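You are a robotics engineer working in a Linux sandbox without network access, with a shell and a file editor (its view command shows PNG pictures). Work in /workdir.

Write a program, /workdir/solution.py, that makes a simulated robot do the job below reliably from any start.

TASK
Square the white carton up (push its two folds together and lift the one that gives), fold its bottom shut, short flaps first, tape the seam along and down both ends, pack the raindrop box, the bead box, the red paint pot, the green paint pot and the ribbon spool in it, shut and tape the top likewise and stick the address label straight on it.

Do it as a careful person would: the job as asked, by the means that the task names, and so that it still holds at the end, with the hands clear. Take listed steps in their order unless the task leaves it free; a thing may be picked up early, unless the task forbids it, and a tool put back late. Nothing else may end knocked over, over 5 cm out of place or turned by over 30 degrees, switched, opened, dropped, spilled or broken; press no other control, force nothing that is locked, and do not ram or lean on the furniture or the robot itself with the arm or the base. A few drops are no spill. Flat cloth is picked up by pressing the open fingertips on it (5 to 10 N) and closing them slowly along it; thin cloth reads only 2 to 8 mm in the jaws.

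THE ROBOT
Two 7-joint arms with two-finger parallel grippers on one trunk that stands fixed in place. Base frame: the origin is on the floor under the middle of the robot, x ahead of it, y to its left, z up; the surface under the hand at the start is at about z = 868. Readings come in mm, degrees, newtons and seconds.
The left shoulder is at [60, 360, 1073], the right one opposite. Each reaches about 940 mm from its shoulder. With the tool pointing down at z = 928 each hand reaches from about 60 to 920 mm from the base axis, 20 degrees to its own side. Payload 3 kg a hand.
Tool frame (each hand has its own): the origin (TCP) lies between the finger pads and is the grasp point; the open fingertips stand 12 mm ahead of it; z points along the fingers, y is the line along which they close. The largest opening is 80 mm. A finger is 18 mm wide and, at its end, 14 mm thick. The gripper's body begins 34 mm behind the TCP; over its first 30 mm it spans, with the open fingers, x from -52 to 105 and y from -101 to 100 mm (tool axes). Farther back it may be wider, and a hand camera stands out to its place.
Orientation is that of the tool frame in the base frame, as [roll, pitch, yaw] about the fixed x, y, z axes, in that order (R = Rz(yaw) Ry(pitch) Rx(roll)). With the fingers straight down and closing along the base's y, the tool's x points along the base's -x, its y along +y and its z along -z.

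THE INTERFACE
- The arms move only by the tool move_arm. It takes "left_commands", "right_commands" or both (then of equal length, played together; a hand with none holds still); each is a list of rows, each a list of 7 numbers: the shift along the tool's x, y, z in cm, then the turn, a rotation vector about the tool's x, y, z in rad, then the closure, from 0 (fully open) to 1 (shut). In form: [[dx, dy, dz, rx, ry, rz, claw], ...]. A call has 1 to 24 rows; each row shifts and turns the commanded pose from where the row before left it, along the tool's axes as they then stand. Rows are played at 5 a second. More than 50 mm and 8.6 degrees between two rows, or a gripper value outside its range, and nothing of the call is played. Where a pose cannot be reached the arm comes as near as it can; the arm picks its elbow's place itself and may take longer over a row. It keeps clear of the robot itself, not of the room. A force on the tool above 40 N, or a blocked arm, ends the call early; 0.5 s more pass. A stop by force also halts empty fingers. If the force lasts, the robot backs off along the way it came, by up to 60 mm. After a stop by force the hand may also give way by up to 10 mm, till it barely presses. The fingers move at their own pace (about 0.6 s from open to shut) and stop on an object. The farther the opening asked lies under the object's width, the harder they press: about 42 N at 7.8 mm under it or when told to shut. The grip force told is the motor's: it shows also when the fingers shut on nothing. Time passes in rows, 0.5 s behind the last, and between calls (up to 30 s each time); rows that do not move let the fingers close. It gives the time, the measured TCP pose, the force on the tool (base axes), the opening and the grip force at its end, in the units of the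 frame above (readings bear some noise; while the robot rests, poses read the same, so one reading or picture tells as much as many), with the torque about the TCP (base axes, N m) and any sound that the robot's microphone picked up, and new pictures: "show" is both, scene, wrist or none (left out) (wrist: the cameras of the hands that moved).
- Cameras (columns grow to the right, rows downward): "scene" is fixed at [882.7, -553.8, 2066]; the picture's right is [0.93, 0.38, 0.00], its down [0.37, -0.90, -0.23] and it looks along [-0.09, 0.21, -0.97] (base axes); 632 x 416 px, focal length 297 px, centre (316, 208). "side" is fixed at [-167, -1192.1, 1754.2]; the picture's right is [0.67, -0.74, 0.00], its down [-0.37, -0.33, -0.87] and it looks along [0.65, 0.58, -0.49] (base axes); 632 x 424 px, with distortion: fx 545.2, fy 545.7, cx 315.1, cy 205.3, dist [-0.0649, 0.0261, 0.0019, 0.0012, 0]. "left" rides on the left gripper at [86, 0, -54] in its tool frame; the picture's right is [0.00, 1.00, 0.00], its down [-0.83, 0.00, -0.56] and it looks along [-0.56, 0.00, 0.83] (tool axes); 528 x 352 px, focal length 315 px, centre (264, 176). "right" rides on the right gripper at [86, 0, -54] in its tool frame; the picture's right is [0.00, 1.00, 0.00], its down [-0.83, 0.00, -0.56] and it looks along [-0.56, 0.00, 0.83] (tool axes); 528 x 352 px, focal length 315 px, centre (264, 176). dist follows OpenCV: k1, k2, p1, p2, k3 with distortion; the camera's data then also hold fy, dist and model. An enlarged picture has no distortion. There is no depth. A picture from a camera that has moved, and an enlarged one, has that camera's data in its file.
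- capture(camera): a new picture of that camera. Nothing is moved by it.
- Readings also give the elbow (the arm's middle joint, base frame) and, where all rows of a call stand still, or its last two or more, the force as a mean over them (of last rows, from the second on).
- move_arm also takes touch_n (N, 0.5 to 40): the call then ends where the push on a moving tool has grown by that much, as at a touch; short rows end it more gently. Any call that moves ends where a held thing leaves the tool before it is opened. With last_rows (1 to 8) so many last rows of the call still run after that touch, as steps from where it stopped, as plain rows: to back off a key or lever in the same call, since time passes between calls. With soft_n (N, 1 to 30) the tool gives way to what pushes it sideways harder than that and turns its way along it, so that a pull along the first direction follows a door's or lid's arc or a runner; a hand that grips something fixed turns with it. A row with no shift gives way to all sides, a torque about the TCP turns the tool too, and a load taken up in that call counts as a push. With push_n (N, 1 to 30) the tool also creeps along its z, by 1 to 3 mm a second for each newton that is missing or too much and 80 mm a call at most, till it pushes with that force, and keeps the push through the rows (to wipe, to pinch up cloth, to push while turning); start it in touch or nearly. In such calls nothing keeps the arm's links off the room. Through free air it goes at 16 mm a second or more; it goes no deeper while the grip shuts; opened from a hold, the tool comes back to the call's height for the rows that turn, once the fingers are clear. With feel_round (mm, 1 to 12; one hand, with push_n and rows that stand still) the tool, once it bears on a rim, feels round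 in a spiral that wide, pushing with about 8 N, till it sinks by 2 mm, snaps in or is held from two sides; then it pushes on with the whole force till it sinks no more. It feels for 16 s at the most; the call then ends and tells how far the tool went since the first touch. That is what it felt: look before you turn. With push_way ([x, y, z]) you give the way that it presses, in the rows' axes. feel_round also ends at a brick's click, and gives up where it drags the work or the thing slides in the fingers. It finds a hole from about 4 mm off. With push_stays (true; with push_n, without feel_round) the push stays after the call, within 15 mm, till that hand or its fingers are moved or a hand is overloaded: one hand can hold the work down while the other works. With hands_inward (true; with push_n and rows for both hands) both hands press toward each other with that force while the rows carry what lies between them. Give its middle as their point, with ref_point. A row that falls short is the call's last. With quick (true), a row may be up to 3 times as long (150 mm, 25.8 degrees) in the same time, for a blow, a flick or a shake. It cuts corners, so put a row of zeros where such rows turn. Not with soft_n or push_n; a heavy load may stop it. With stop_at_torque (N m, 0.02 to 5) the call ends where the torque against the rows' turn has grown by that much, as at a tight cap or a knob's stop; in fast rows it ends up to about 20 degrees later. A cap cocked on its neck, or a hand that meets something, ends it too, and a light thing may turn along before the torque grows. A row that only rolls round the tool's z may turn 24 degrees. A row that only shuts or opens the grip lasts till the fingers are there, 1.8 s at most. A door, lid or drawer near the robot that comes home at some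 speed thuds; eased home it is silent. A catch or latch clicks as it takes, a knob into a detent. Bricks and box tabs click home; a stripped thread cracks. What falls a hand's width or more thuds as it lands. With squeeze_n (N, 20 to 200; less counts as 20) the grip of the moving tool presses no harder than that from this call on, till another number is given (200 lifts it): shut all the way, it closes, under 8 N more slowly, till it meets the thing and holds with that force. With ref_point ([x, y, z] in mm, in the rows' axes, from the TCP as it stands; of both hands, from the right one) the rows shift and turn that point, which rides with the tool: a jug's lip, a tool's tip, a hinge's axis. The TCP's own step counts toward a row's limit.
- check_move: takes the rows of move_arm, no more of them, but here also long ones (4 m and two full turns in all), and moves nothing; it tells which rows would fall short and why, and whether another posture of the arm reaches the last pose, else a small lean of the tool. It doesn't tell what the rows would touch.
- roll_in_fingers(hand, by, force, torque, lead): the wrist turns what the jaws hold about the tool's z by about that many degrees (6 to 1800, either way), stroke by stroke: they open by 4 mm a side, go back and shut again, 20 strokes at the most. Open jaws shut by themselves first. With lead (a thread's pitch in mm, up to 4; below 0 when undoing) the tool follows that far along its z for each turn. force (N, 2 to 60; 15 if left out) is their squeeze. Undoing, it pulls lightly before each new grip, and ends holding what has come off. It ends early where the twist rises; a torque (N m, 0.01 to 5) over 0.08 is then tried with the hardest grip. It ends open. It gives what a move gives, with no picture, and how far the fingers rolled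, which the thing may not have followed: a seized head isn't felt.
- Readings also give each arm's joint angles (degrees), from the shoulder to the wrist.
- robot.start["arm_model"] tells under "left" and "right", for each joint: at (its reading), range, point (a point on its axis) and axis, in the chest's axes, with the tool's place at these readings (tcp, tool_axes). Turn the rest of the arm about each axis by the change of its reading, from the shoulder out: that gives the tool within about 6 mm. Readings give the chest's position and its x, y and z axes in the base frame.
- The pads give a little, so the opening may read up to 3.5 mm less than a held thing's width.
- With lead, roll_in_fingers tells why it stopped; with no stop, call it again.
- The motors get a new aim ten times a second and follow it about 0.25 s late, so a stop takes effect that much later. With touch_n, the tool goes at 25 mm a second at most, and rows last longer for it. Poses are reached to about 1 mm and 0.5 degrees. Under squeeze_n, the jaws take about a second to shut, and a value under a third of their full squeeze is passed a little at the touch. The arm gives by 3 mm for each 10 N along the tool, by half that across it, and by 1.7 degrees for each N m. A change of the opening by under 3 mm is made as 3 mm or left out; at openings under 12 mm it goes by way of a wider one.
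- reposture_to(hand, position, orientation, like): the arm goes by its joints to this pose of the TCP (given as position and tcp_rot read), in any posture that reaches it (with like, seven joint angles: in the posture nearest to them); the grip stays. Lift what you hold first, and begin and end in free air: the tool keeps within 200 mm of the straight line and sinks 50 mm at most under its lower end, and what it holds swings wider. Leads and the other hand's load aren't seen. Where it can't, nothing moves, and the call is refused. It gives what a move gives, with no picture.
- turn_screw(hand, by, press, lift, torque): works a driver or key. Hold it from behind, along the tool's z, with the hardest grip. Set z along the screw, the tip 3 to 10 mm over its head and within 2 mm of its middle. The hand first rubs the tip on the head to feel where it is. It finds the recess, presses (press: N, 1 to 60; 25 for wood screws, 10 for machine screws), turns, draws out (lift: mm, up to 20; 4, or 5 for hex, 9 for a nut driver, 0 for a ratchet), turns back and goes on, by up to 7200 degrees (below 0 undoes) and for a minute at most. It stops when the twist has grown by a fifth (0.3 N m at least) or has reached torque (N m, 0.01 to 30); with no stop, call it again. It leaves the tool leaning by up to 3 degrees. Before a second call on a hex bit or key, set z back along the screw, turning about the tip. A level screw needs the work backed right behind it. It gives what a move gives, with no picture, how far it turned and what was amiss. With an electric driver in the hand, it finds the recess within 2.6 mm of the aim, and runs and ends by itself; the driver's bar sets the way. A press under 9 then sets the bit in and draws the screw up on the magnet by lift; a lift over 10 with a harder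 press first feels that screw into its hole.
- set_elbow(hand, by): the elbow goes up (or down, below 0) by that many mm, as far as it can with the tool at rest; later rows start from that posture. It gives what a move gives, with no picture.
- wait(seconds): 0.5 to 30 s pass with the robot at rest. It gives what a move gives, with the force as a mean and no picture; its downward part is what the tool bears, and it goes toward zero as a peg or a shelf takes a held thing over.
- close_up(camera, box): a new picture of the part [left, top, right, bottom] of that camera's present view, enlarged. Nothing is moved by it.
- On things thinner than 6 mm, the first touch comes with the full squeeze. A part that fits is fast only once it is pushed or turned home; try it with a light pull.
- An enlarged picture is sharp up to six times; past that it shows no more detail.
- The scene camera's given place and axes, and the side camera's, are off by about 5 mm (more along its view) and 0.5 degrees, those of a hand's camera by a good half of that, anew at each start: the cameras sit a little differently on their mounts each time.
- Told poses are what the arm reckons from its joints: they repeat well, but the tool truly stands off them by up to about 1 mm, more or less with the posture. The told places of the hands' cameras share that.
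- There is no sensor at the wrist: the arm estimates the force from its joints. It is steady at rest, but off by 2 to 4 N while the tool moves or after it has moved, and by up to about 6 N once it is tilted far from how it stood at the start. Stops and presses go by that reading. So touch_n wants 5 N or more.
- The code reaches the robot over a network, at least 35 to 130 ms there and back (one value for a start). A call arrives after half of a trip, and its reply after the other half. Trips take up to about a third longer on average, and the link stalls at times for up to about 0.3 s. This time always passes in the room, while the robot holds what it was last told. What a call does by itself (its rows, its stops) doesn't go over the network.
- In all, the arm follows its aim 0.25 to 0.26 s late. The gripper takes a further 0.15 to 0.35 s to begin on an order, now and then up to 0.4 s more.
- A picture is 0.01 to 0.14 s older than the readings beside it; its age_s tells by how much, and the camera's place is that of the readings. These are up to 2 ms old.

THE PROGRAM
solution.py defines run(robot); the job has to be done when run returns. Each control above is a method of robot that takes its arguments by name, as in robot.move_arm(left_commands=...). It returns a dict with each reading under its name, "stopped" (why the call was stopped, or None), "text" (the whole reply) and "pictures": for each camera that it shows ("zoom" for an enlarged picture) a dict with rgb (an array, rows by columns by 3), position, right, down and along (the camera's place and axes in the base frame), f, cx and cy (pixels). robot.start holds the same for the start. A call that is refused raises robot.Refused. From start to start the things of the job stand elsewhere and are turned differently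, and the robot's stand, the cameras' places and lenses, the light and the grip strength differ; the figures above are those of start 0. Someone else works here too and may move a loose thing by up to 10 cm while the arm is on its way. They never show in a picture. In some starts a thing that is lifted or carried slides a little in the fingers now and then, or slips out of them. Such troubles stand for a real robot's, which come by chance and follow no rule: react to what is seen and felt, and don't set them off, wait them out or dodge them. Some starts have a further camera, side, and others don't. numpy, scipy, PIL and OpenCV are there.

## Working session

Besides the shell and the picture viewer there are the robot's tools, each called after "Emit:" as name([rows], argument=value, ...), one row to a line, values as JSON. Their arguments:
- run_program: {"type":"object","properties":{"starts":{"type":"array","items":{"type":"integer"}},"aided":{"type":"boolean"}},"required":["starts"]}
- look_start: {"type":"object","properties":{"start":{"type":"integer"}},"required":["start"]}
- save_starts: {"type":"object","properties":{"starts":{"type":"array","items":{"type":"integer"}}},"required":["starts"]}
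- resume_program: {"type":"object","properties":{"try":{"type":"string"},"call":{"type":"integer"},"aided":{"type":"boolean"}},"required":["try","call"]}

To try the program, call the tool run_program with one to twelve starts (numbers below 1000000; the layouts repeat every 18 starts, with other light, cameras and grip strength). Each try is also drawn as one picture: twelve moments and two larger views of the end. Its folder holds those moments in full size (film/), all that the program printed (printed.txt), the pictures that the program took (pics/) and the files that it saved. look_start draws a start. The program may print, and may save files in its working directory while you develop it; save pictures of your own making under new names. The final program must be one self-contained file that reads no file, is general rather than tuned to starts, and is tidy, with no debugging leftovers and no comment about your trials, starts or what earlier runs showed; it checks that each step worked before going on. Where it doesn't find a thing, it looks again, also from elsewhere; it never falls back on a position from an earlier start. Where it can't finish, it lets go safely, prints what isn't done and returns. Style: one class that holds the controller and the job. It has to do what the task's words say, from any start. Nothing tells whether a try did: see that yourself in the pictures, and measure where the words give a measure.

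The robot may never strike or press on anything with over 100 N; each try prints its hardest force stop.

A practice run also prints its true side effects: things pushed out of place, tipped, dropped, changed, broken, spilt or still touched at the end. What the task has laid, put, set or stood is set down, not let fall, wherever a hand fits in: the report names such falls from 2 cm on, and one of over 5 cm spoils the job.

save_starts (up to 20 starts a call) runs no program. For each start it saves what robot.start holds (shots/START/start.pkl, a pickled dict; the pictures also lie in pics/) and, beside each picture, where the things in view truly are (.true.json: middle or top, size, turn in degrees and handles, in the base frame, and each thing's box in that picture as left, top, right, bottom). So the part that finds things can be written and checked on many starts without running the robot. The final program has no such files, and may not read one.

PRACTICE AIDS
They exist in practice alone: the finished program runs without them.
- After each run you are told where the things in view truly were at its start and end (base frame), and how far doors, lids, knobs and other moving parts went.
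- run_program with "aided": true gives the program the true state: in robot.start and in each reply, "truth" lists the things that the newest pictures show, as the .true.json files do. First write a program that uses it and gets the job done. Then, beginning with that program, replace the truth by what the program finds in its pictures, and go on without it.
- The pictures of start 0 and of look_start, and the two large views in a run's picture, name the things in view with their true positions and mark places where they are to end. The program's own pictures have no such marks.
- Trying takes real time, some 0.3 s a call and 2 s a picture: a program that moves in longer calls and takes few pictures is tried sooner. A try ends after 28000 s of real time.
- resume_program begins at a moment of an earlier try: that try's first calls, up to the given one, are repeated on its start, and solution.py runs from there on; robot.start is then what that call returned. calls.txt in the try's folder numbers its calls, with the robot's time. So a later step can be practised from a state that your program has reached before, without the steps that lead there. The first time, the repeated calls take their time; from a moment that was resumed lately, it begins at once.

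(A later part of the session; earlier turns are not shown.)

```bash
cd /workdir/dev; sed -n 1,330p job.py
```

```text
    # ---------------------------------------------------------------- planning

    def feeder_outline(self):
        return outline(*self.label, -60, 82, -61, 61)

    def thing_outline(self, name):
        width, length = THINGS[name][:2]
        return outline(*self.things[name], -length / 2, length / 2, -width / 2, width / 2)

    def choose_places(self):
        """Where the carton is squared up, taped and packed, clear of the rest and in reach."""
        feeder = self.feeder_outline()
        roll = self.gun[0] + turn(Z, self.gun[1]) @ GUN_ROLL
        behind_gun = outline(vec(self.edge + 385, roll[1]), 0, 0, 200, -300, 150)

        def station(x, y):
            """Turned so that the right arm is neither folded up at one end nor stretched at the other."""
            return vec(x, y, BENCH), 10 + (580 - x) / 10 + (y + 190) / 25

        def room(place):
            middle, yaw = place
            body = outline(middle, yaw, -HALF_LONG, HALF_LONG, -HALF_WIDE, HALF_WIDE)
            return min(body[:, 0].min() - self.edge + 10,
                       gap(body, feeder) - 20,
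                       gap(outline(middle, yaw, 0, 200, -35, 35), feeder) - 10,
                       gap(outline(middle, yaw, 100, 260, -280, 0), behind_gun),
                       body[:, 1].min() - roll[1] - 260,
                       spare("left", middle + turn(Z, yaw) @ vec(40, LONG_HINGE, 300)) - 10,
                       middle[0] - 520, 652 - middle[0], 25) - abs(middle[1] + 200) / 50

        self.station = max((station(x, y) for x in range(510, 670, 4) for y in range(-290, -60, 5)), key=room)
        y = self.station[0][1]

        def rightmost(x, z, least):
            """The farthest place to the right, from `least` on, that the left hand has in reach."""
            return next(y for y in np.arange(least, 300, 5) if spare("left", vec(x, y, BENCH + z)) > 15)

        x = max(self.edge + 112, 505)
        self.packing = vec(x, rightmost(x + 43, 245, y), BENCH), 90
        x = self.edge + 100
        self.squaring = vec(x, rightmost(x, 190, roll[1] + 142 - FLAT[2] + 135) - 135, BENCH), 0

    # ------------------------------------------------------------ small things

    def hand_room(self, p, yaw, opening, obstacles):
        """Room round a hand that points down with its TCP at p; obstacles: (outline, top)."""
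        reach = opening / 2
        parts = [((-9, 9, reach, reach + 15), -TIP), ((-9, 9, -reach - 15, -reach), -TIP),
                 ((-11, 11, -reach - 26, reach + 26), 14), ((-20, 20, -101, 101), 34),
                 ((20, 52, -17, 17), 43), ((-110, -20, -13, 13), 48), ((-56, 56, -56, 56), 105)]
        return min([gap(outline(p, yaw, *box), shape) for box, height in parts
                    for shape, top in obstacles if top + 3 > p[2] + height], default=99)

    def obstacles(self, but=None):
        found = [(outline(*self.label, *box), BENCH + LABEL_HEIGHT + 2) for box in (FEEDER, LABEL)]
        found.append((outline(vec(self.edge, self.left_end - 6), 0, 0, 500, 0, 400), BENCH + 250))
        found += [(self.thing_outline(name), BENCH + THINGS[name][2])
                  for name in self.things if name != but]
        if self.carton is not None:
            found.append((outline(*self.carton, -HALF_LONG, HALF_LONG, -HALF_WIDE, HALF_WIDE),
                          BENCH + 200))
        return found

    def grasp(self, name, by, packing):
        """TCP, yaw and the thing's width between the jaws, with the hand turned `by` on it."""
        width, length, height, is_round = THINGS[name]
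        middle, lie = self.things[name]
        under, _, off_centre = PACKED[name][2:] if packing else (LOWEST, 0, 0)
        p = middle - turn(Z, lie + by) @ X * off_centre
        p[2] = BENCH + max(height - 9, 17, LOWEST - under)
        return p, lie + by, width if is_round or by % 180 == 0 else length

    def choose_grasp(self, name, hands, packing):
        """The roomiest grasp: its room, the hand and its turn on the thing."""
        width, length, _, is_round = THINGS[name]
        obstacles = self.obstacles(but=name)

        def rated(hand, by):
            p, yaw, span = self.grasp(name, by, packing)
            room = self.hand_room(p, yaw, span + 16, obstacles)
            return min(room, 14) + self.comfort(hand, p, yaw) - (0 if span == width else 5), room, hand, by

        turns = range(PACKED[name][3] if packing else 0, 360, 10 if is_round else 180 if packing or length > 70 else 90)
        return max(rated(hand, by) for hand in hands for by in turns)[1:]

    def comfort(self, hand, p, yaw):
        """Falls as a hand that points down nears the end of its reach or of its wrist's range."""
        return (min(spare(hand, p + 110 * Z) - 10, 0) / 2 + min(self.unwound(hand, p, yaw)[1] - 40, 0) / 3
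                - abs(wrap(yaw)) / 200 - norm(p - SHOULDER[hand]) / 200)

    def drag(self, hand, start, yaw, end, end_yaw, opening):
        """Slides a thing along the bench under the fingertips, which bear on its top at `start`."""
        self.travel(hand, start, yaw, opening)
        if self.descend(hand, start + (TIP + 6) * Z) and self.feel(hand, -Z, 8, 16, step=1):
            self.move(mm=10, deg=2, **{hand: [(vec(end[0], end[1], self.aim[hand][0][2]), down(end_yaw))]})
        self.rise(hand, start[2] + 110)

    def drag_clear(self, name, hands, packing):
        """Slides a thing to where the hand has room to grip it."""
        (middle, lie), obstacles = self.things[name], self.obstacles(but=name)

        def worth(step):
            gaps = []
            for part in (0.5, 1):
                self.things[name] = middle + part * step, lie
                gaps += [gap(self.thing_outline(name), shape) for shape, _ in obstacles]
            return (min(self.choose_grasp(name, hands, packing)[0], 14) + 2 * min(*gaps, 10) - norm(step) / 50
                    + 10 * min(middle[0] + step[0] - self.edge - 45, 0))

        step = max((turn(Z, way) @ X * far for way in range(0, 360, 30) for far in (30, 55, 80)), key=worth)
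        self.things[name] = middle + step, lie
        top = middle + THINGS[name][2] * Z
        _, hand, yaw = max((min(self.hand_room(p + 4 * Z, yaw, 8, obstacles) for p in (top, top + step)) / 4
                            + self.comfort(hand, top, yaw), hand, yaw) for hand in hands for yaw in range(0, 360, 15))
        self.drag(hand, top, yaw, top + step, yaw, 8)

    def in_the_way(self, name, hands):
        """A neighbour that can be picked up and without which there is room to grip the thing for packing."""
        for other in [each for each in self.things if each != name]:
            place = self.things.pop(other)
            room = self.choose_grasp(name, hands, True)[0]
            self.things[other] = place
            if min(room, self.choose_grasp(other, hands, False)[0]) > 4:
                return other
        return None

    def take(self, name, hands, packing=False):
        """Picks a thing up; tells the hand, the grasp and the thing's width in it."""
        for _ in range(8):
            room, hand, by = self.choose_grasp(name, hands, packing)
            self.park(*(other for other in HANDS if other != hand))
            p, yaw, span = self.grasp(name, by, packing)
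            self.travel(hand, p, yaw, span + 16)
            close = self.hand_room(p + 80 * Z, yaw, span + 16, self.obstacles(but=name)) > 3
            self.move(**{hand: [(p + 80 * Z if close else None,)] * 3})
            middle, lie = self.things[name]
            found = self.see_thing(name, [self.view(hand)], around(middle, 120))
            if not found:
                self.find_thing(name, hand)
                continue
            self.things[name] = found[0], 0 if THINGS[name][3] else lie + wrap(found[1] - lie, 180)
            if norm(found[0] - middle) > 15 or abs(self.things[name][1] - lie) > 15:
                continue
            if room < 3:
                neighbour = packing and self.in_the_way(name, hands)
                if neighbour:
                    self.set_aside(neighbour, hands)
                else:
                    self.drag_clear(name, (hand,), packing)
                continue
            p, yaw, _ = self.grasp(name, by, packing)
            self.move(**{hand: [(p + 60 * Z, down(yaw))]})
            if self.descend(hand, p):
                self.jaws(hand, span - 9)
                self.rise(hand, p[2] + 15)
                if self.holds(hand, span):
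                    return hand, p, yaw, span
                self.move(mm=12, options={"touch_n": 6}, **{hand: [(p,)]})
                self.jaws(hand, span + 16)
        raise Stuck(f"could not pick up the {name}")

    def set_down(self, hand, p, span):
        """Lowers what the hand holds to p, or till it bears, and lets go."""
        if self.descend(hand, p + 14 * Z):
            self.feel(hand, -Z, 3, 15, step=2.5)
        self.jaws(hand, min(span + 10, 80))

    def zones(self):
        """The parts of the bench that the work on the carton takes up from now on."""
        zones = [outline(*self.station, -175, 230, -200, 175), outline(*self.packing, -140, 175, -160, 125)]
        if self.carton is None:
            zones += [outline(*self.flat, -160, 160, -330, 130), outline(*self.squaring, -170, 170, -340, 165),
                      outline(vec(self.edge + 120, self.station[0][1]), 0, -170, 170, -170, 170)]
        return zones

    def free_spot(self, name, hand, span):
        """Where, and with which yaw, a hand can leave a thing for the left one to pick up again."""
        obstacles, zones = self.obstacles(but=name), self.zones()
        length = sum(THINGS[name][:2]) - span

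        def worth(place):
            p, yaw = vec(place[0], place[1], BENCH + 20), place[2]
            shape = outline(p, yaw, -length / 2, length / 2, -span / 2, span / 2)
            apart = min(gap(shape, other) for other, _ in obstacles)
            room = self.hand_room(p, yaw, span + 16, obstacles)
            lack = min(apart - 8, room - 5, self.unwound(hand, p, yaw)[1] - 15,
                       *(spare(each, p + 110 * Z) - 10 for each in (hand, "left")), 0)
            return (100 * lack + 10 * min(*(gap(shape, zone) - 10 for zone in zones), 0)
                    + min(apart, 42) + min(room, 14) + self.comfort(hand, p, yaw) - place[1] / 50)

        x, y, yaw = max(itertools.product(np.arange(45, 300, 15) + self.edge, np.arange(-60, self.left_end - 50, 15),
                                          (0, 90, 180, -90)), key=worth)
        return vec(x, y, BENCH), yaw

    def set_aside(self, name, hands):
        hand, p, _, span = self.take(name, hands)
        spot, yaw = self.free_spot(name, hand, span)
        self.travel(hand, spot, yaw)
        if self.holds(hand, span):
            self.set_down(hand, vec(spot[0], spot[1], p[2]), span)
        self.things[name] = vec(*self.aim[hand][0][:2], BENCH), yaw + (0 if span == THINGS[name][0] else 90)

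    def clear_bench(self):
        """Moves the things that lie where the carton is to be worked on, or out of reach."""
        for name in sorted(self.things, key=lambda n: -self.things[n][0][1]):
            for _ in range(3):
                self.find_thing(name, "left" if self.things[name][0][1] > -150 else "right")
                if (min(gap(self.thing_outline(name), zone) for zone in self.zones()) > 0
                        and spare("left", self.things[name][0] + 135 * Z) > 5):
                    break
                self.set_aside(name, HANDS)
        self.park(*HANDS)

    # ------------------------------------------------------------- squaring up

    def slide_flat(self):
        """Slides the flat carton under the fingertips to where both hands reach its folds."""
        goal = self.squaring[0]
        for _ in range(5):
            self.find_flat()
            middle, yaw = self.flat
            if norm((middle - goal)[:2]) < 12 and abs(yaw) < 2.5:
                return
            spot = vec(0, -100, 16)
            self.drag("right", middle + turn(Z, yaw) @ spot, yaw, goal + spot, 0, 80)
            self.flat = goal, 0
        raise Stuck("could not slide the flat carton into place")

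    def square_up(self):
        """Pushes the folds together, lifts the right one, and takes the tube between the hands."""
        middle, yaw = self.flat
        M = turn(Z, yaw)

        def at(y, z, R=None, opening=None):
            return vec(middle[0], middle[1], BENCH) + M @ vec(0, y, z), None if R is None else M @ R, opening

        straddle = turn(X, 10) @ down()
        self.must(left=self.swing("left", at(FLAT[3] + 20, 130)[0], yaw - 90, 40))
        self.must(right=self.swing("right", at(FLAT[2] + 26, 130)[0], yaw, 80) + [(None,)] * 2)
        if not self.stayed(self.flat, self.flat_shape, "white", *HANDS):
            raise Stuck("the flat carton has moved")
        self.must(mm=20, left=[at(FLAT[3] + 20, 70)], right=[at(FLAT[2] + 26, 70, straddle)])
        if not (self.descend("left", at(FLAT[3] + 20, 15.5)[0]) and self.descend("right", at(FLAT[2] + 26, 23.2)[0])):
            raise Stuck("something is in the way at the flat carton's folds")
        if not self.squeeze(M @ Y, 24, 32):
            raise Stuck("the flat carton's folds were not felt")
        touch = {hand: (M.T @ (self.pose(hand)[0] - middle))[1] for hand in HANDS}
        give = {hand: (M.T @ (self.aim[hand][0] - middle))[1] - touch[hand] for hand in HANDS}

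        def lift(*angles):
            """From 64 degrees on the wall bears on the left hand's housing, which goes along."""
            ways = {"left": [], "right": []}
            for angle in angles:
                s, c = sincos(angle)
                share = np.interp(angle, (10, 20, 50, 70), (1, 0.6, 0.3, 0.1))
                lean = np.interp(angle, (10, 55), (0, 10))
                along = 76 * (vec(*sincos(max(angle, 64))) - sincos(64))
                ways["left"].append(at(touch["left"] + share * give["left"] + lean * 0.3 - along[1],
                                       15.5 + lean * 0.4 + along[0], turn(X, -lean) @ down(-90)))
                ways["right"].append(at(touch["right"] + share * give["right"] + 200 * (1 - c),
                                        16 + 200 * s - min(angle / 20, 2)))
            self.must(mm=8, **ways)

        lift(5, 10)
        lift(20, 30, 40, 50)
        lift(60, 70)
        lift(80, 86)
        if self.feel("right", -Z, 6, 14, step=1) is None:
            raise Stuck("the carton did not come up")
        wall = touch["right"] - 37 + 190
        far = wall + 2 * HALF_LONG
        self.must(mm=10, left=[at(far + 65, 40)])
        self.must(left=[at(far + 110, 190, down(-90)), at(far + 125, 190, down(), 62),
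                        at(far + 50, PINCH, frame(-Y, -X))])
        self.must(mm=8, left=[at(far + TIP + 1, PINCH)])

        def swung(tilt, opening, z):
            """The right hand turns level while its outer finger keeps the wall up."""
            R = turn(X, tilt) @ down()
            corner = R @ vec(0, -opening / 2, TIP)
            return at(wall - 1 - corner[1] - max(tilt - 90, 0) / 4, z - corner[2], R, opening)

        self.must(mm=8, deg=5, right=[swung(*pose) for pose in (
            (25, 70, 191), (45, 45, 190), (70, 28, 190), (97, 28, 190), (97, 14, 188), (97, 0, 186),
            (97, 0, 186), (90, 0, 186), (90, 20, 167), (90, 40, 147), (90, 62, PINCH - 31), (90, 62, PINCH - 31))])
        if not self.squeeze(M @ Y, 7, 14):
            raise Stuck("the squared carton was not felt between the hands")

    def squeeze(self, across, newtons, limit):
        """Brings the hands together till they press with that force."""
        def push():
            return (self.force("left") - self.force("right")) @ across / 2

        before, gone = push(), 0
        while gone < limit:
            missing = newtons - (push() - before)
            if missing <= 0:
                return True
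            step = float(np.clip(missing * 0.16, 0.5, 2))
            self.shift(left=-across * step, right=across * step)
            gone += step
        return False

    def carry(self, middle, yaw, roll, tilt=0, mm=25):
        """Moves what is pinched between the hands; at roll 0 their cameras are on top."""
        half = self.pinch_half
        ways = {}
        for hand in HANDS:
            R = turn(Z, yaw) @ turn(Y, roll) @ frame(-SIDE[hand] * Y, Z) @ turn(Y, -tilt)
            tip = middle + turn(Z, yaw) @ Y * SIDE[hand] * (half + 9 * abs(sincos(tilt)[0]))
            ways[hand] = [(tip - TIP * R[:, 2], R)]
        self.must(mm=mm, deg=6, **ways)

    def pinch_middle(self):
        tips = [self.aim[hand][0] + TIP * self.aim[hand][1][:, 2] for hand in HANDS]
        return (tips[0] + tips[1]) / 2, norm(tips[0] - tips[1]) / 2

    def lower_pinched(self, across):
        """Sets what is pinched down on the bench and draws the hands back."""
        before = self.force("left")[2] + self.force("right")[2]
        for _ in range(14):
            self.shift(left=-1.5 * Z, right=-1.5 * Z)
            if self.force("left")[2] + self.force("right")[2] - before > 5:
                break
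        self.pinch_half = None
        self.shift(mm=3, left=9 * across, right=-9 * across)
        self.shift(left=50 * across + 30 * Z, right=-50 * across + 30 * Z)

    def stand_up(self):
        """Stands the tube on its top flaps, and bends it past square once so that it stays."""
```

```bash
cd /workdir/dev; sed -n 331,622p job.py
```

```text
        middle, self.pinch_half = self.pinch_middle()
        goal = vec(self.edge + 120, self.station[0][1], BENCH)
        held = goal + vec(PINCH - HALF_WIDE, 0, 146 + 9)
        self.carry(vec(middle[0], middle[1], held[2] + 110), self.flat[1], -90)
        self.carry(held + 110 * Z, 0, 0)
        self.carry(held, 0, 0)
        bends = [sincos(angle) for angle in (10, 20, 30, 40, 30, 20, 10, 0)]
        self.must(mm=15, **{hand: [(self.aim[hand][0] + SHORT_HINGE * vec((side - 1) * s, side * (c - 1), 0),)
                                   for s, c in bends] for hand, side in SIDE.items()})
        self.lower_pinched(Y)
        self.carton, self.top = (goal, 90), TOP_UPTURNED

    def erect(self):
        for _ in range(3):
            self.clear_bench()
            self.slide_flat()
            if self.attempt(self.square_up):
                self.stand_up()
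                return
            self.withdraw()
        raise Stuck("could not square the carton up")

    def flap_grip(self, hand, splay=0, skew=0, lift=0, back=0):
        """Way point for jaws round that hand's long flap, bent outward by `splay`."""
        side = SIDE[hand]
        (s, c), (ahead, aside) = sincos(splay), sincos(skew)
        return self.at(side * (55 - LONG_HINGE * ahead), side * (LONG_HINGE * aside + FLAP_GRIP * s),
                       FLAP_GRIP * c + lift, turn(X, -side * splay) @ down(-90 - 90 * side), back=back)

    def grip_flaps(self):
        """Takes both long flaps. The palms bear on their edges first, so that the carton stays."""
        splay, skew = -self.flaps[0], self.skew
        for hand in HANDS:
            above = self.flap_grip(hand, splay, skew, back=68)
            self.must(**{hand: self.swing(hand, above[0], self.carton[1] - 90 - 90 * SIDE[hand], 44) + [above]})
            self.must(mm=15, **{hand: [self.flap_grip(hand, splay, skew, back=4)]})
        if all(self.feel(hand, self.aim[hand][1][:, 2], 3, 10) for hand in HANDS):
            self.must(**{hand: [(None, None, 0)] * 5 for hand in HANDS})
        if not all(1.5 < self.width(hand) < 8 for hand in HANDS):
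            raise Stuck("a long flap is not in the jaws")

    def place_carton(self, place, flaps):
        """Carries the open carton there by its long flaps, squares it, and bends them as asked."""
        for slack in (1, 1, 1, 1.5, 2, 2):
            self.find_carton()
            middle, yaw = self.carton
            if (norm(middle - place[0]) < 12 * slack and abs(yaw - place[1]) < 5 * slack and abs(self.skew) < 5
                    and self.flaps == flaps):
                return
            if not self.attempt(self.grip_flaps):
                self.withdraw()
                continue
            if not self.attempt(lambda: self.carry_by_flaps(place, flaps)):
                self.carton = vec(*self.pinch_middle()[0][:2], BENCH), self.heading("right")
                self.move(mm=4, options={"touch_n": 8}, **{hand: [(self.aim[hand][0] - 12 * Z,)] for hand in HANDS})
            self.must(**{hand: [(None, None, 44)] * 4 for hand in HANDS})
            for hand in HANDS[::-1]:
                self.shift(**{hand: -75 * self.aim[hand][1][:, 2]})
                self.park(hand)
        raise Stuck("could not set the carton square in its place")

    def carry_by_flaps(self, place, flaps):
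        (middle, yaw), splay = self.carton, -self.flaps[0]
        ways = {hand: [self.flap_grip(hand, splay, self.skew, 12)] for hand in HANDS}
        for k in np.linspace(0, 1, 10)[1:]:
            self.carton = middle + (place[0] - middle) * k ** 2, yaw + (place[1] - yaw) * k
            for hand in HANDS:
                ways[hand].append(self.flap_grip(hand, splay, self.skew * (1 - k), 12))
        self.must(mm=15, deg=4, **ways)
        if self.top == TOP_UPTURNED and self.flaps == OPEN:
            self.train_creases()
        self.must(mm=4, **{hand: [self.flap_grip(hand, splay, lift=-1)] for hand in HANDS})
        if self.flaps != flaps:
            self.must(deg=7, **{hand: [self.flap_grip(hand, angle, lift=-1) for angle in (13, 26, 40, 28, 17)]
                                for hand in HANDS})
            self.flaps = flaps

    def train_creases(self):
        """Folds the tube nearly flat the other way, after which it springs back to square."""
        poses = [(splay, 0) for splay in (9, 18, 26)] + [(26, skew) for skew in range(16, 81, 16)]
        self.must(mm=15, deg=5, **{hand: [self.flap_grip(hand, *pose, 12) for pose in poses + poses[-2::-1] + [(0, 0)]]
                                   for hand in HANDS})

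    # ----------------------------------------------------------------- folding

    def on_long_flap(self, hand, angle, x, radius=72, off=0, tilt=None):
        """Way point for shut fingers on the outside of that hand's long flap."""
        side = SIDE[hand]
        s, c = sincos(angle)
        R = turn(X, -side * (90 - (np.clip(angle, 10, 55) if tilt is None else tilt))) @ down()
        return self.at(x, side * (LONG_HINGE - radius * s + (4 + off) * c),
                       radius * c + (4 + off) * s, R, 0, back=TIP)

    def fold_short_flaps(self):
        """Bears on each short flap's edge, so that the carton stays, and leads it in; holds both."""
        R = turn(X, 20) @ down(-90)
        self.must(right=self.swing("right", self.at(-90, -90, 145), self.carton[1] - 90, 0))
        for end in (-1, 1)[len(OPEN) - len(self.flaps):]:
            def on_edge(angle, lift):
                """The hand leans back to reach the far flap while that is upright."""
                s, c = sincos(angle)
                lean = turn(Y, min(angle - 45, 0) / 4 if end > 0 else 0)
                return self.at(end * (SHORT_HINGE + 4 - (FLAP + 2) * s), 0, FLAP * c + lift, lean @ R, 0, back=TIP)

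            for first in (0, 14, 28):
                self.must(mm=25, right=[on_edge(first, 20), on_edge(first, 5)])
                free = self.force("right")[2]
                gone = self.feel("right", -Z, 5, 11, step=1)
                if gone:
                    break
            lift = 5 - (gone or 5)
            for angle in range(first + 5, 21, 5):
                self.must(right=[on_edge(angle, lift)])
                lift += float(np.clip((self.force("right")[2] - free - 6) / 4, -1, 1))
            self.press(right=[on_edge(angle, lift) for angle in (30, 45, 60, 75, 90, 103)])
            self.must(mm=20, right=[on_edge(angle, lift) for angle, lift in ((80, 0), (60, 0), (45, 5), (45, 50))])
            self.flaps = self.flaps[:-1]
        self.flaps = AJAR
        self.must(right=[self.at(0, 0, 115, R, 80, back=TIP)] * 3 + [self.at(0, 0, 80, R, back=TIP)])
        self.must(mm=8, right=[self.at(0, 0, 40, R, back=TIP), self.at(0, 0, 10, R, 56, back=TIP),
                               self.at(0, 2, 0, turn(X, 28) @ down(-90), back=TIP)])

    def fold_long_flaps(self):
        """Folds the left long flap over the short ones while they are held, then the right."""
        def flap(hand, angles, **how):
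            return [self.on_long_flap(hand, angle, -64 if hand == "left" else 20, **how) for angle in angles]

        start = flap("left", [-20], off=50)[0]
        self.must(left=[(start[0] + 130 * Z, start[1], 0), start] + flap("left", [-20], off=10))
        self.press(left=flap("left", (0, 15, 30, 45, 60)))
        R = turn(X, 28) @ down(-90)
        self.must(mm=15, right=[self.at(0, -30, 70, R), self.at(0, -50, 160, R, 0)])
        self.press(left=flap("left", (75, 90)))
        start = flap("right", [-20], off=50)[0]
        self.must(right=[self.at(0, -200, 170, turn(X, 28) @ down()), (start[0] + 60 * Z, start[1])]
                  + flap("right", [-20], off=10))
        self.press(right=flap("right", (0, 20, 40, 60, 75, 90), radius=60))
        self.must(mm=10, left=flap("left", (75, 60)) + flap("left", [40], off=80),
                  right=flap("right", (75, 60), radius=60) + flap("right", [40], off=80))

    def even_flaps(self):
        """Presses both long flaps once, so that they rest alike and the carton stays when they are held."""
        self.park("right")
        self.hold_flaps()
        self.shift(mm=20, left=100 * Z)

    def press(self, **ways):
        """Goes through way points one by one, as far as the other arm allows, and gives up where a flap resists."""
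        (hand, way), = ways.items()
        before = self.force(hand)
        for point in way:
            self.move(mm=8, **{hand: [point]})
            if self.reply["stopped"] or norm(self.force(hand) - before) > 22:
                raise Stuck("a flap is jammed")

    def fold_shut(self):
        self.place_carton(self.station, SPLAYED)
        for _ in range(3):
            folded = self.attempt(self.fold_short_flaps, self.fold_long_flaps, self.even_flaps)
            if not folded:
                self.withdraw()
            angles = self.find_carton()
            if folded and min(angles) > 30:
                return
        raise Stuck("could not fold the flaps in")

    # ------------------------------------------------------------------ taping

    def hold_flaps(self):
        """The left hand presses both long flaps flat at the seam's near end."""
        R = turn(Y, -30) @ down()
        self.must(left=[self.at(-85, 0, 130, R, 80, back=TIP)] * 3 + [self.at(-85, 0, 82, R, 80, back=TIP)])
        self.must(mm=8, left=[self.at(-85, 0, z, R, opening, back=TIP)
                              for z, opening in ((60, 75), (40, 56), (20, 46), (8, 44), (4, 44))])
        if not self.feel("left", -Z, 12, 12, step=1):
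            raise Stuck("the flaps were not felt")

    def take_gun(self):
        for _ in range(4):
            self.find_gun()
            self.reposture("right", *self.aim["right"], ELBOW_OUT)
            middle, yaw = self.gun
            p = middle + turn(Z, yaw) @ GUN_GRIP
            self.must(right=self.swing("right", p + 110 * Z, yaw, 52) + [(p + 60 * Z, turn(Z, yaw) @ GUN_HAND)] * 3)
            if (self.stayed(self.gun, self.gun_shape, "red", "right")
                    and self.move(mm=15, options={"touch_n": 10}, right=[(p,)])):
                self.jaws("right", 0)
                if self.holds("right", GUN_HANDLE):
                    return
                self.jaws("right", 52)
            self.shift(right=120 * Z)
        raise Stuck("could not pick up the tape gun")

    def gun_tipping(self, place):
        """Way from lying to nearly upright with the nose on the bench; level, it would sag in the jaws."""
        middle, yaw = place
        start, end = middle + turn(Z, yaw) @ GUN_GRIP, vec(self.edge + 20, self.station[0][1] - 300, 0)
        way = []
        for k in np.linspace(0, 1, 9):
            G = turn(Z, yaw + (-5 - yaw) * k) @ turn(Y, 45 * k) @ turn(X, 60 * k)
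            p = start + (end - start) * k
            p[2] = BENCH + (G @ (GUN_GRIP - GUN_TOE))[2]
            way.append((p, G @ GUN_HAND))
        return way

    def roller_at(self, x, z, slope, y=0):
        """Way point that puts the gun's roller there; at slope 90 its nose points down.

        Beside the carton the gun is turned to the right, or its handle would meet the forearm."""
        s, c = sincos(slope)
        nose, roll = vec(c, 0, -s), vec(s, 0, c)
        G = turn(Z, (self.carton[1] + 5) * y / 270) @ np.column_stack([nose, roll, np.cross(nose, roll)])
        return self.at(*(vec(x, y, z) + G @ (GUN_GRIP - GUN_ROLLER)), G @ GUN_HAND, 0)

    def roll_on_end(self, end, first, last, slope):
        """Feels for an end wall and rolls along it. The gun twists in the jaws, so pressing takes a growing lead."""
        lead = float(np.interp(self.reply["right_grip_force"], (22, 42), (15, 10))) * (1 if end > 0 else 0.7)
        self.must(mm=10, right=[self.roller_at(end * (ON_END + 9), first, slope)])
        gone = self.feel("right", turn(Z, self.carton[1]) @ X * -end, 5, 18) or 18
        self.must(mm=8, right=[self.roller_at(end * (ON_END + 9 - gone - lead), last, slope)])

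    def roll_on_top(self, stops, z, free):
        """Rolls along the seam with an even force; tells the roller's last height."""
        for x in stops:
            self.must(mm=10, right=[self.roller_at(x, z, 86)])
            z += 0.2 * float(np.clip(self.force("right")[2] - free[2] - ROLLING, -6, 6))
        return z

    def roll_tape(self):
        """Up the far end, along the seam, down the near end, and off."""
        far, near = ON_END, -ON_END
        beside = [self.roller_at(-20, -20, 45, y=-270), self.roller_at(70, 30, 65, y=-150)]
        behind = [self.roller_at(far + 10, 26, 72), self.roller_at(far + 10, 0, 78),
                  self.roller_at(far + 10, -TAPE_END, 84)]
        self.must(mm=25, deg=5, right=self.gun_tipping(self.gun))
        self.way_back = beside[::-1]
        self.must(mm=25, deg=5, right=beside + behind[:1])
        self.way_back = (beside + behind[:2])[::-1]
        self.must(mm=20, right=behind[1:] + [self.roller_at(far + 9, -TAPE_END, 90)])
        free = self.force("right")
        self.heard = ""
        self.roll_on_end(1, -TAPE_END, 0, 91)
        if "rip" not in self.heard:
            raise Stuck("the tape does not stick")
        self.heard = ""
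        self.must(mm=8, right=[self.roller_at(far, 2, 90), self.roller_at(far - 3, 20, 86),
                               self.roller_at(HALF_LONG - 11, 20, 86)])
        self.way_back = [self.roller_at(40, 45, 80)] + beside[::-1]
        gone = self.feel("right", -Z, ROLLING - 2, 16, step=1)
        if gone is None:
            raise Stuck("the tape gun did not meet the carton's top")
        z = self.roll_on_top((HALF_LONG - 16, 85, 55, 20, -20), 20 - gone, free)
        self.shift(left=15 * Z)
        self.must(left=[self.at(-90, 100, 50, turn(Y, -30) @ down(), 0),
                        self.on_long_flap("left", 90, 0, 30, off=20, tilt=45),
                        self.on_long_flap("left", 90, 0, 30, off=4, tilt=45)])
        self.feel("left", -Z, 18, 14)
        z = self.roll_on_top((-24, -55, -85, -HALF_LONG + 10), z, free)
        self.must(mm=10, deg=6, right=[self.roller_at(-HALF_LONG, z + 6, 86), self.roller_at(near + 3, z + 6, 40),
                                       self.roller_at(near - 8, 8, 30), self.roller_at(near - 9, -4, 27)])
        whole = "snap" not in self.heard
        off = self.roller_at(near - 105, -TAPE_END + 15, 78)
        self.way_back = [off, self.roller_at(-200, -20, 70, y=-150), self.roller_at(-90, -20, 45, y=-270)]
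        self.roll_on_end(-1, -16, -TAPE_END, 27)
        self.must(mm=6, deg=4, right=[self.roller_at(near - 4, -TAPE_END, 30), self.roller_at(near - 5, -TAPE_END, 50)])
        self.must(mm=20, right=[off])
        if not whole:
            raise Stuck("the tape parted")

    def tape(self):
        """Tapes the seam and puts the gun back; if the gun slips out, it is picked up where it fell."""
        home = None
        for _ in range(3):
            self.find_gun()
            self.must(left=[(vec(640, 80, 1210),)])     # with the arm stretched first, its elbow stays outside
            self.hold_flaps()
            self.take_gun()
            home, self.way_back = home or self.gun, []
            rolled = self.attempt(self.roll_tape)
            for point in self.way_back + self.gun_tipping(home)[::-1]:
                if self.holds("right", GUN_HANDLE):
                    self.move(mm=25, deg=5, right=[point])
            dropped = not self.holds("right", GUN_HANDLE)
            self.move(right=[(None, None, 52)] * 4 + [(self.aim["right"][0] + 120 * Z,)])
            self.move(left=[(self.aim["left"][0] + 80 * Z,)])
            self.flaps = ()
            self.find_carton()
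            if rolled and not dropped and self.tape_shows():
                return
            self.flaps = AJAR
            self.find_carton()
        raise Stuck("could not tape the seam")
```

```bash
cd /workdir/dev; cat job2.py; cat aid.py; cat stages.py; cat b.py
```

```text
    # ------------------------------------------------------ turning and packing

    def turn_over(self):
        """Pinches the carton by its long walls and rolls it onto its taped bottom."""
        middle, yaw = self.carton
        across = turn(Z, yaw) @ Y
        high = vec(min(middle[0], 560), middle[1], BENCH + 265)
        self.pinch_half = HALF_WIDE + 70
        for roll, tilt in ((-90, 0), (-180, -35)):
            self.carry(high, yaw, roll, tilt, mm=40)
        self.pinch_half = HALF_WIDE + 25
        held = middle + (TOP_UPTURNED + 2 - TURN_PINCH) * Z
        self.carry(held + 60 * Z, yaw, -180, -35)
        self.pinch_half = HALF_WIDE + 4
        self.carry(held, yaw, -180, -35)
        if not self.squeeze(across, 10, 16):
            raise Stuck("the carton was not felt between the hands")
        self.pinch_half = self.pinch_middle()[1] - 9 * sincos(35)[0]
        self.carry(held + 40 * Z, yaw, -180, -35, mm=12)
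        for roll, tilt in ((-180, -35), (-180, 0), (-90, 0), (0, 0), (0, 40)):
            self.carry(high, yaw, roll, tilt)
        self.carry(middle + (TURN_PINCH + 60) * Z, yaw, 0, 40)
        self.carry(middle + (TURN_PINCH + 8) * Z, yaw, 0, 40, mm=12)
        self.lower_pinched(across)
        self.top, self.flaps = TOP_UPRIGHT, OPEN
        self.shift(left=40 * across + 140 * Z, right=-40 * across + 140 * Z)

    def put_in(self, name):
        """Takes a thing into the carton; where the way in is blocked, back to where it lay."""
        (x, y), yaw, under = PACKED[name][:3]
        _, lay, lay_yaw, span = self.take(name, ("left",), packing=True)
        height = lay[2] - BENCH
        p = self.at(x, y, FLOOR + under + height - self.top)
        if (self.travel("left", p, self.carton[1] + yaw) and self.holds("left", span)
                and self.move(options={"touch_n": 12}, left=[(p + 14 * Z,)])):
            self.set_down("left", p, span)
            if name == "bead box":
                z = FLOOR + height + 2 - self.top
                self.must(mm=8, left=[(self.at(x, 18, z),)] + [(None, None, 0)] * 4
                          + [(self.at(x, 42, z),), (self.at(x, 38, z),)] + [(None, None, span + 10)] * 4)
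        elif self.holds("left", span):
            self.travel("left", lay, lay_yaw)
            self.set_down("left", lay, span)
        else:
            self.things[name] = vec(*self.aim["left"][0][:2], BENCH), 0

    def pack(self, name):
        for _ in range(4):
            self.attempt(lambda: self.put_in(name))
            self.rise("left", OVER_FLAPS)
            if self.lies_inside(name):
                del self.things[name]
                return
            self.place_carton(self.packing, OPEN)
        raise Stuck(f"could not get the {name} into the carton")

    # --------------------------------------------------------------- labelling

    def clear_feeder(self):
        """Slides the shut carton out of the low way that the hand takes to the label."""
        lane = outline(*self.label, -245, 0, -30, 30), outline(*self.label, -165, 0, -60, 115)
        others = self.feeder_outline(), outline(*self.gun, -155, 160, -65, 65)

        def body(p):
            return outline(p, self.carton[1], -HALF_LONG, HALF_LONG, -HALF_WIDE, HALF_WIDE)

        def worth(step):
            start, goal = self.carton[0], self.carton[0] + step
            return min(min(gap(body(goal), part) for part in lane) - 12,
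                       min(gap(body(start + k * step), other) for k in (0.3, 0.6, 1) for other in others) - 12,
                       goal[0] - self.edge - 100, self.left_end - goal[1] - 230,
                       spare("left", goal + vec(48, LABEL_PLACE, 160)) - 8, 0) - norm(step) / 50

        for _ in range(3):
            middle, yaw = self.carton
            if min(gap(body(middle), part) for part in lane) > 0:
                return
            step = max((vec(x, y, 0) for x in range(-100, 61, 10) for y in range(-150, 401, 10)), key=worth)
            top = middle + (self.top + 2) * Z
            self.drag("left", top, yaw, top + step, yaw, 80)
            self.carton = middle + step, yaw
            self.find_carton()

    def peel_label(self):
        """Pinches the label's overhanging end and draws it off the feeder."""
        for _ in range(3):
            self.find_label()
            middle, yaw = self.label
            M = turn(Z, yaw)

            def at(x, z, opening=None, slope=38):
                return middle + M @ vec(x - 60, 0, z), M @ frame(turn(Y, slope) @ X, Y), opening

            self.travel("left", at(-90, 170)[0], yaw - 90, 40)
            self.must(left=[at(-80, 120, slope=60), at(-50, 40)])
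            self.must(mm=6, left=[at(-20, 2), at(4, 4), at(8, 19, 30), at(11, 24, 14)] + [(None, None, 0)] * 5)
            self.must(mm=8, left=[at(16, 42), at(26, 70), at(30, 100), at(10, 140)])
            self.must(left=[at(-70, 170)] * 3)
            if share([self.view("left")], "paper", self.label_shape((middle[0], middle[1], yaw))) < 0.3:
                return
            self.must(left=[at(-90, 170, 40, slope=60)])
        raise Stuck("could not peel the label off")

    def stick_label(self):
        """Lays the label lengthwise on the left flap, far end first, and presses it down all over."""
        s, c = sincos(45)

        def crease_at(x, z):
            """The stiff piece in the jaws ends there."""
            return self.at(x - 41 * c, LABEL_PLACE, z + 2 + 41 * s, frame(turn(Y, 45) @ X, Y))

        self.must(left=[crease_at(20, 110)])
        self.must(mm=6, left=[crease_at(20, 76)] + [crease_at(58 - 80 * sincos(a)[1], 80 * sincos(a)[0])
                                                   for a in (55, 40, 30, 20, 10, 4)])
        if self.feel("left", -Z, 5, 24) is None:
            raise Stuck("the label did not meet the carton")
        self.jaws("left", 12)
        self.shift(mm=5, left=turn(Z, self.carton[1]) @ vec(-40, 0, 14))
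        self.must(left=[self.at(-50, LABEL_PLACE, 70, down(-90)), self.at(48, LABEL_PLACE, 50, down(), 54)])
        for opening in (54, 0):
            self.must(left=[self.at(48, LABEL_PLACE, 12, down(), opening, back=TIP)] * 4)
            self.must(mm=5, left=[self.at(48, LABEL_PLACE, 5, down(), back=TIP)])
            gone = self.feel("left", -Z, 12, 18)
            if gone is None:
                raise Stuck("the label was not felt")
            for x in (48, 24, 0, -24, -48):
                self.move(mm=10, left=[self.at(x, LABEL_PLACE, 5 - gone + z, down(), back=TIP)
                                       for z in (14, 8, 6, 4, 2, 0, 0, 0, 14)])
        self.rise("left", self.at(0, 0, 120)[2])

    def put_label_on(self):
        self.clear_feeder()
        self.peel_label()
        self.stick_label()
        self.find_carton()
        if not self.label_shows():
            raise Stuck("the label is not seen on the carton")

    # ----------------------------------------------------------------- the job

    def work(self):
        steps = [("square the carton up", self.survey, self.choose_places, self.erect),
                 ("fold its bottom shut", self.fold_shut),
                 ("tape its bottom", self.tape),
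                 ("turn it over", self.turn_over, self.clear_bench, lambda: self.place_carton(self.packing, OPEN)),
                 *((f"pack the {name}", lambda name=name: self.pack(name)) for name in THINGS),
                 ("fold its top shut", self.fold_shut),
                 ("tape its top", self.tape),
                 ("stick the label on", self.put_label_on)]
        while steps and self.attempt(*steps[0][1:]):
            del steps[0]
        if steps:
            self.attempt(self.withdraw)
            print("Not done:", "; ".join(step[0] for step in steps))
        else:
            print("The carton is packed, taped and labelled.")

import pickle, base64, os, traceback
from PIL import Image
np.set_printoptions(precision=1,suppress=True,linewidth=170)
_log=open('log.txt','w')
def log(*a): print(*a,file=_log,flush=True)
EDGES=[510,425,432,435,385,372,375,488,385,470,437,452,520,490,385,485,430,430]
LABELS=[(858,50),(765,21),(763,29),(816,-88),(754,-50),(730,12),(749,120),(808,100),(708,-50),(871,-29),(753,78),(808,100),(870,48),(808,150),(786,-31),(772,88),(805,-76),(758,150)]
class Tap:
    def __init__(s,robot,owner): s.r=robot; s.o=owner; s.start=robot.start; s.Refused=robot.Refused
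    def __getattr__(s,name):
        f=getattr(s.r,name)
        def g(**k):
            r=f(**k); s.o.note(name,r,k); return r
        return g
class Dev(Packer):
    def __init__(s,robot):
        s.truth={}; s.time=robot.start.get('time_s',0); s.n=0
        for t in robot.start.get('truth') or []: s.truth[t['name']]=t
        super().__init__(Tap(robot,s))
    def note(s,name,r,k):
        for t in r.get('truth') or []:
            n=t['name']; o=s.truth.get(n); s.truth[n]=t
            if o and 'centre' in t and ('white carton' not in n or n=='white carton'):
                c=vec(*t['centre']); d=c-o['centre']; near={h:norm(vec(*r.get(h+'_position',s.reply[h+'_position']))-c) for h in HANDS}
                if norm(d)>7 and (n!='white carton' and min(near.values())>90 or min(near.values())>260 and abs(d[2])<50) and (n not in THINGS or n in s.things) and n!='address label' and 'cardboard' not in n: log('NOTE moved',n,d,'to',c,'tilt',t.get('tilt'),'hands',np.array(list(near.values())).astype(int))
        s.time=r.get('time_s',s.time); s.last=r
        if name not in('move_arm','reposture_to','set_elbow'): return
        who=[f.name for f in traceback.extract_stack() if f.name not in('g','note','move','must','shift','run','work','<module>','_run_code','_run_module_code','run_path','_run_module_as_main','<lambda>')][-2:]
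        o=f"{r['time_s']:.0f} {'.'.join(who)}"
        for h in HANDS:
            if h+'_commands' in k or k.get('hand')==h:
                q=vec(*r[h+'_joint angles']); m=np.minimum(q-vec(-164,-99,-164,6,-164,-33,-209),vec(164,99,164,174,164,179,119)-q)
                o+=f" {h[0].upper()}{np.round(r[h+'_position']).astype(int)} F{np.round(r[h+'_ft_force']).astype(int)} w{r[h+'_gripper_width']:.0f}"+(f' q{m.argmin()+1}!{m.min():.0f}' if m.min()<8 else '')
                if name=='reposture_to' or who[-1] in('roll_tape','hold_flaps') or 'elbow' in name or getattr(s,'verbose',0): o+=f" q{q.astype(int)} e{np.round(r[h+'_elbow']).astype(int)}"
        if r.get('heard'): o+=' heard='+r['heard']
        if r.get('stopped'): o+=' STOP '+str(r['stopped'])[:80]
        for l in r['text'].split('\n'):
            if 'short by' in l: o+=' SHORT '+l[l.find('(row'):][:90]
        log(o+' |'+s.ptxt())
    def ptxt(s):
        o=''
        for n,t in s.truth.items():
            if n=='white carton': o=f" C{np.array(t['centre']).astype(int)} y{t['yaw']:.0f} t{t['tilt']}"+o
            elif 'now' in t and abs(t['now'])>2.5 and n.split()[2:] not in(['back','wall'],['right','wall']): o+=' '+''.join(w[0] for w in n.split()[2:4])+f"{t['now']:.0f}"
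        return o
    def snap(s,name,p=None,mm=600,cam='side'):
        if cam not in s.cams: return
        c=s.cams[cam]; H,W=c['shape']
        p=s.at(0,0,0) if p is None else p; d=p-c['position']; z=d@c['along']
        u=c['cx']+c['f']*(d@c['right'])/z; v=c['cy']+c['f']*(d@c['down'])/z; w=min(mm/2*c['f']/z,H*.74)
        u=np.clip(u,w,W-w); v=np.clip(v,w/1.5,H-w/1.5)
        r=s.robot.close_up(camera=cam,box=[int(u-w),int(v-w/1.5),int(u+w),int(v+w/1.5)])
        Image.fromarray(r['pictures']['zoom']['rgb']).save(f'a{s.time:04.0f}_{name}.png')
    def refresh(s):
        for c in s.cams: s.robot.capture(camera=c)
    def checkpoint(s,name):
        st={k:v for k,v in s.__dict__.items() if k not in('robot','reply','last','fresh','views','lastview')}
        pickle.dump(st,open(f'state_{name}.pkl','wb')); log(f'== {name} t={s.time}')
    def tr(s,kind):
        T=s.truth; M=lambda y:turn(Z,y)
        if kind in THINGS: t=T[kind]; return vec(*t['centre']),t['yaw']+90,(.01 if THINGS[kind][3] else 180)
        if kind=='gun': t=T['red tape gun']; return vec(*t['centre']),t['yaw'],360
        if kind=='label': t=T['address label']; return vec(*t['centre']),t['yaw']+90,360
        if kind=='flat': t=T['white carton left wall']; yaw=T['white carton inside']['yaw']+90; return vec(*T['white carton inside']['top'])+M(yaw)@X*40,yaw,360
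        if kind=='carton':
            W={n:s.fresh.get('white carton'+n) for n in('',' back wall',' left wall',' right wall')}; c=s.carton[0]; o=[]
            for n,t in W.items():
                if t and 'yaw' in t:
                    long=n in('',' back wall'); yaw=t['yaw']+(0 if long else 90); yaw=s.carton[1]+wrap(yaw-s.carton[1],180); q=vec(*t['centre']); d=M(yaw)@(Y if long else X)
                    o.append([*(q-d*np.sign(d@(q-c))*(101.7 if long else 116.7)),yaw])
            o=np.mean(o,0); return o[:3],o[3],180
    def view(s,hand):
        v=super().view(hand); v.rgb=s.last['pictures'][hand]['rgb']; v.shot={k:x for k,x in s.last['pictures'][hand].items()}; v.truth=s.last.get('truth'); v.wood=s.wood[hand]; s.lastview=v; return v
    def rec(s,kind,views,found,args=()):
        try:
            s.fresh={t['name']:t for v in views for t in v.truth}; c,yaw,per=s.tr(kind)
            e=None if found is None else (*(found[0]-c)[:2],wrap(found[1]-yaw,per))
        except Exception as x: c=yaw=None; e=None if found is None else 'no truth '+repr(x)[:40]+str([n[13:] for n in s.fresh if 'carton' in n] if kind=='carton' else '')[:80]
        log('SEE',kind,len(views),np.array(e) if isinstance(e,tuple) else e,None if found is None else (found[0][:2],round(float(found[1]),1)))
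        s.dump(kind,views,args,(c,yaw)); return found
    def see_flat(s,v): return s.rec('flat',v,super().see_flat(v))
    def see_gun(s,v): return s.rec('gun',v,super().see_gun(v))
    def see_label(s,v): return s.rec('label',v,super().see_label(v))
    def see_carton(s,v):
        r=super().see_carton(v); s.rec('carton',v,r and r[0],(s.flaps,))
        if r: log('SKEW',round(r[1],1),r[2],s.ptxt())
        return r
    def see_thing(s,n,v,*a): return s.rec(n,v,super().see_thing(n,v,*a),a)
    def stayed(s,place,shape,colour,*hands):
        V=[s.view(h) for h in hands]; b=vec(*place[0][:2],place[1]); q=fit(V,{colour:2},shape,[b],(8,8,3)); s.dump('stayed',V,(place,colour)); sh=share(V,colour,shape(q))
        r=sh>.6 and (abs(q-b)<(16,12,5)).all(); log('STAYED' if r else 'NOTE not stayed',colour,q-b,round(sh,2)); return r
    def tape_shows(s):
        r=super().tape_shows(); s.dump('tape',s.views,()); s.snap('taped',None,450)
        if not r: log('NOTE tape does not show')
        return r
    def lies_inside(s,n):
        r=super().lies_inside(n); v=s.lastview; s.dump('packed',[v],(n,)); t=s.truth.get(n)
        if t: log('PACKED' if r else 'NOTE not inside',n,turn(Z,-s.carton[1])@(vec(*t['centre'])-s.carton[0]),t['yaw'],t.get('tilt'))
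        return r
    def attempt(s,*steps):
        try:
            for f in steps: f()
        except (Stuck,s.robot.Refused) as e:
            log('NOTE setback',e); s.snap('setback',s.aim['right'][0]*.5+s.aim['left'][0]*.5-100*Z,800); return False
        return True
    def dump(s,kind,views,args,true=(None,None)):
        s.nv=getattr(s,'nv',0)+1
        pickle.dump(dict(kind=kind,views=[dict(hand=v.hand,shot=v.shot,tool=v.tool,wood=v.wood) for v in views],args=args,true=true,state={k:s.__dict__[k] for k in('edge','top','carton','mount','things','gun','label')}),open(f'v{s.nv:03d}_{kind.replace(" ","")}.pkl','wb'))
def run(robot):
    s=KIND(robot); names=[n for n,_ in STAGES]; first=0
    s.cams={k:{**{a:(np.array(b) if isinstance(b,list) else b) for a,b in p.items() if a!='rgb'},'shape':p['rgb'].shape[:2]} for k,p in robot.start.get('pictures',{}).items() if k in('scene','side')}
    if STATE:
        s.__dict__.update(pickle.loads(base64.b64decode(STATE))); first=names.index(FROM if FROM!="end" else s.next); s.reply=robot.wait(seconds=.5); s.refresh()
    for name,f in STAGES[first:]:
        s.checkpoint(name)
        try: f(s)
        except (Stuck,robot.Refused) as e:
            log('STUCK',name,e); print('STUCK',name,e); s.snap('stuck',s.aim['right'][0],800); return
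        s.next=(names+[None])[names.index(name)+1]
        if name==UNTIL: break
    s.checkpoint('end')
def _plan(s): s.survey(); s.choose_places(); log('edge',s.edge,s.left_end,'station',s.station,'square',s.squaring[0],'pack',s.packing[0],'mount',s.mount)
def _pack(s):
    for n in THINGS: s.pack(n)
def _label(s):
    s.put_label_on(); s.dump('labelled',s.views,()); s.snap('label',None,450)
    t=s.truth.get('address label')
    if t: log('label',round(t['yaw']-s.carton[1]+90,1),t['tilt'],t['foot_top_z'],turn(Z,-s.carton[1])@(vec(*t['centre'])-s.at(0,0,0)))
STAGES=[('plan',_plan),('erect',lambda s:s.erect()),('shut',lambda s:s.fold_shut()),('tape',lambda s:s.tape()),('flip',lambda s:s.turn_over()),('aside',lambda s:(s.clear_bench(),s.place_carton(s.packing,OPEN))),('pack',_pack),
 ('shut2',lambda s:s.fold_shut()),('tape2',lambda s:s.tape()),('label',_label)]
# usage: b.py KIND UNTIL [run FROM]
import sys,glob,base64,pickle,os,py_compile
kind,until=sys.argv[1:3]; state=None; frm=None
if len(sys.argv)>3:
    run=sorted(glob.glob('/workdir/runs/*'))[-1] if sys.argv[3]=='-' else glob.glob(f'/workdir/runs/{sys.argv[3]}'+('' if '_' in sys.argv[3] else '*'))[0]; frm=sys.argv[4]
    raw=open(f'{run}/state_{frm}.pkl','rb').read(); state=base64.b64encode(raw).decode(); t=pickle.loads(raw)['time']
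    n=[int(l.split()[0]) for l in open(run+'/calls.txt') if float(l.split()[1])<=t+.01][-1]; print('resume',os.path.basename(run),n)
src=''.join(open(f).read() for f in ('head.py','job.py','job2.py','see.py','aid.py','stages.py') if os.path.exists(f))
open('../solution.py','w').write(src+f'KIND={kind}\nUNTIL={until!r}\nFROM={frm!r}\nSTATE={state!r}\n'); py_compile.compile('../solution.py',doraise=True)
```

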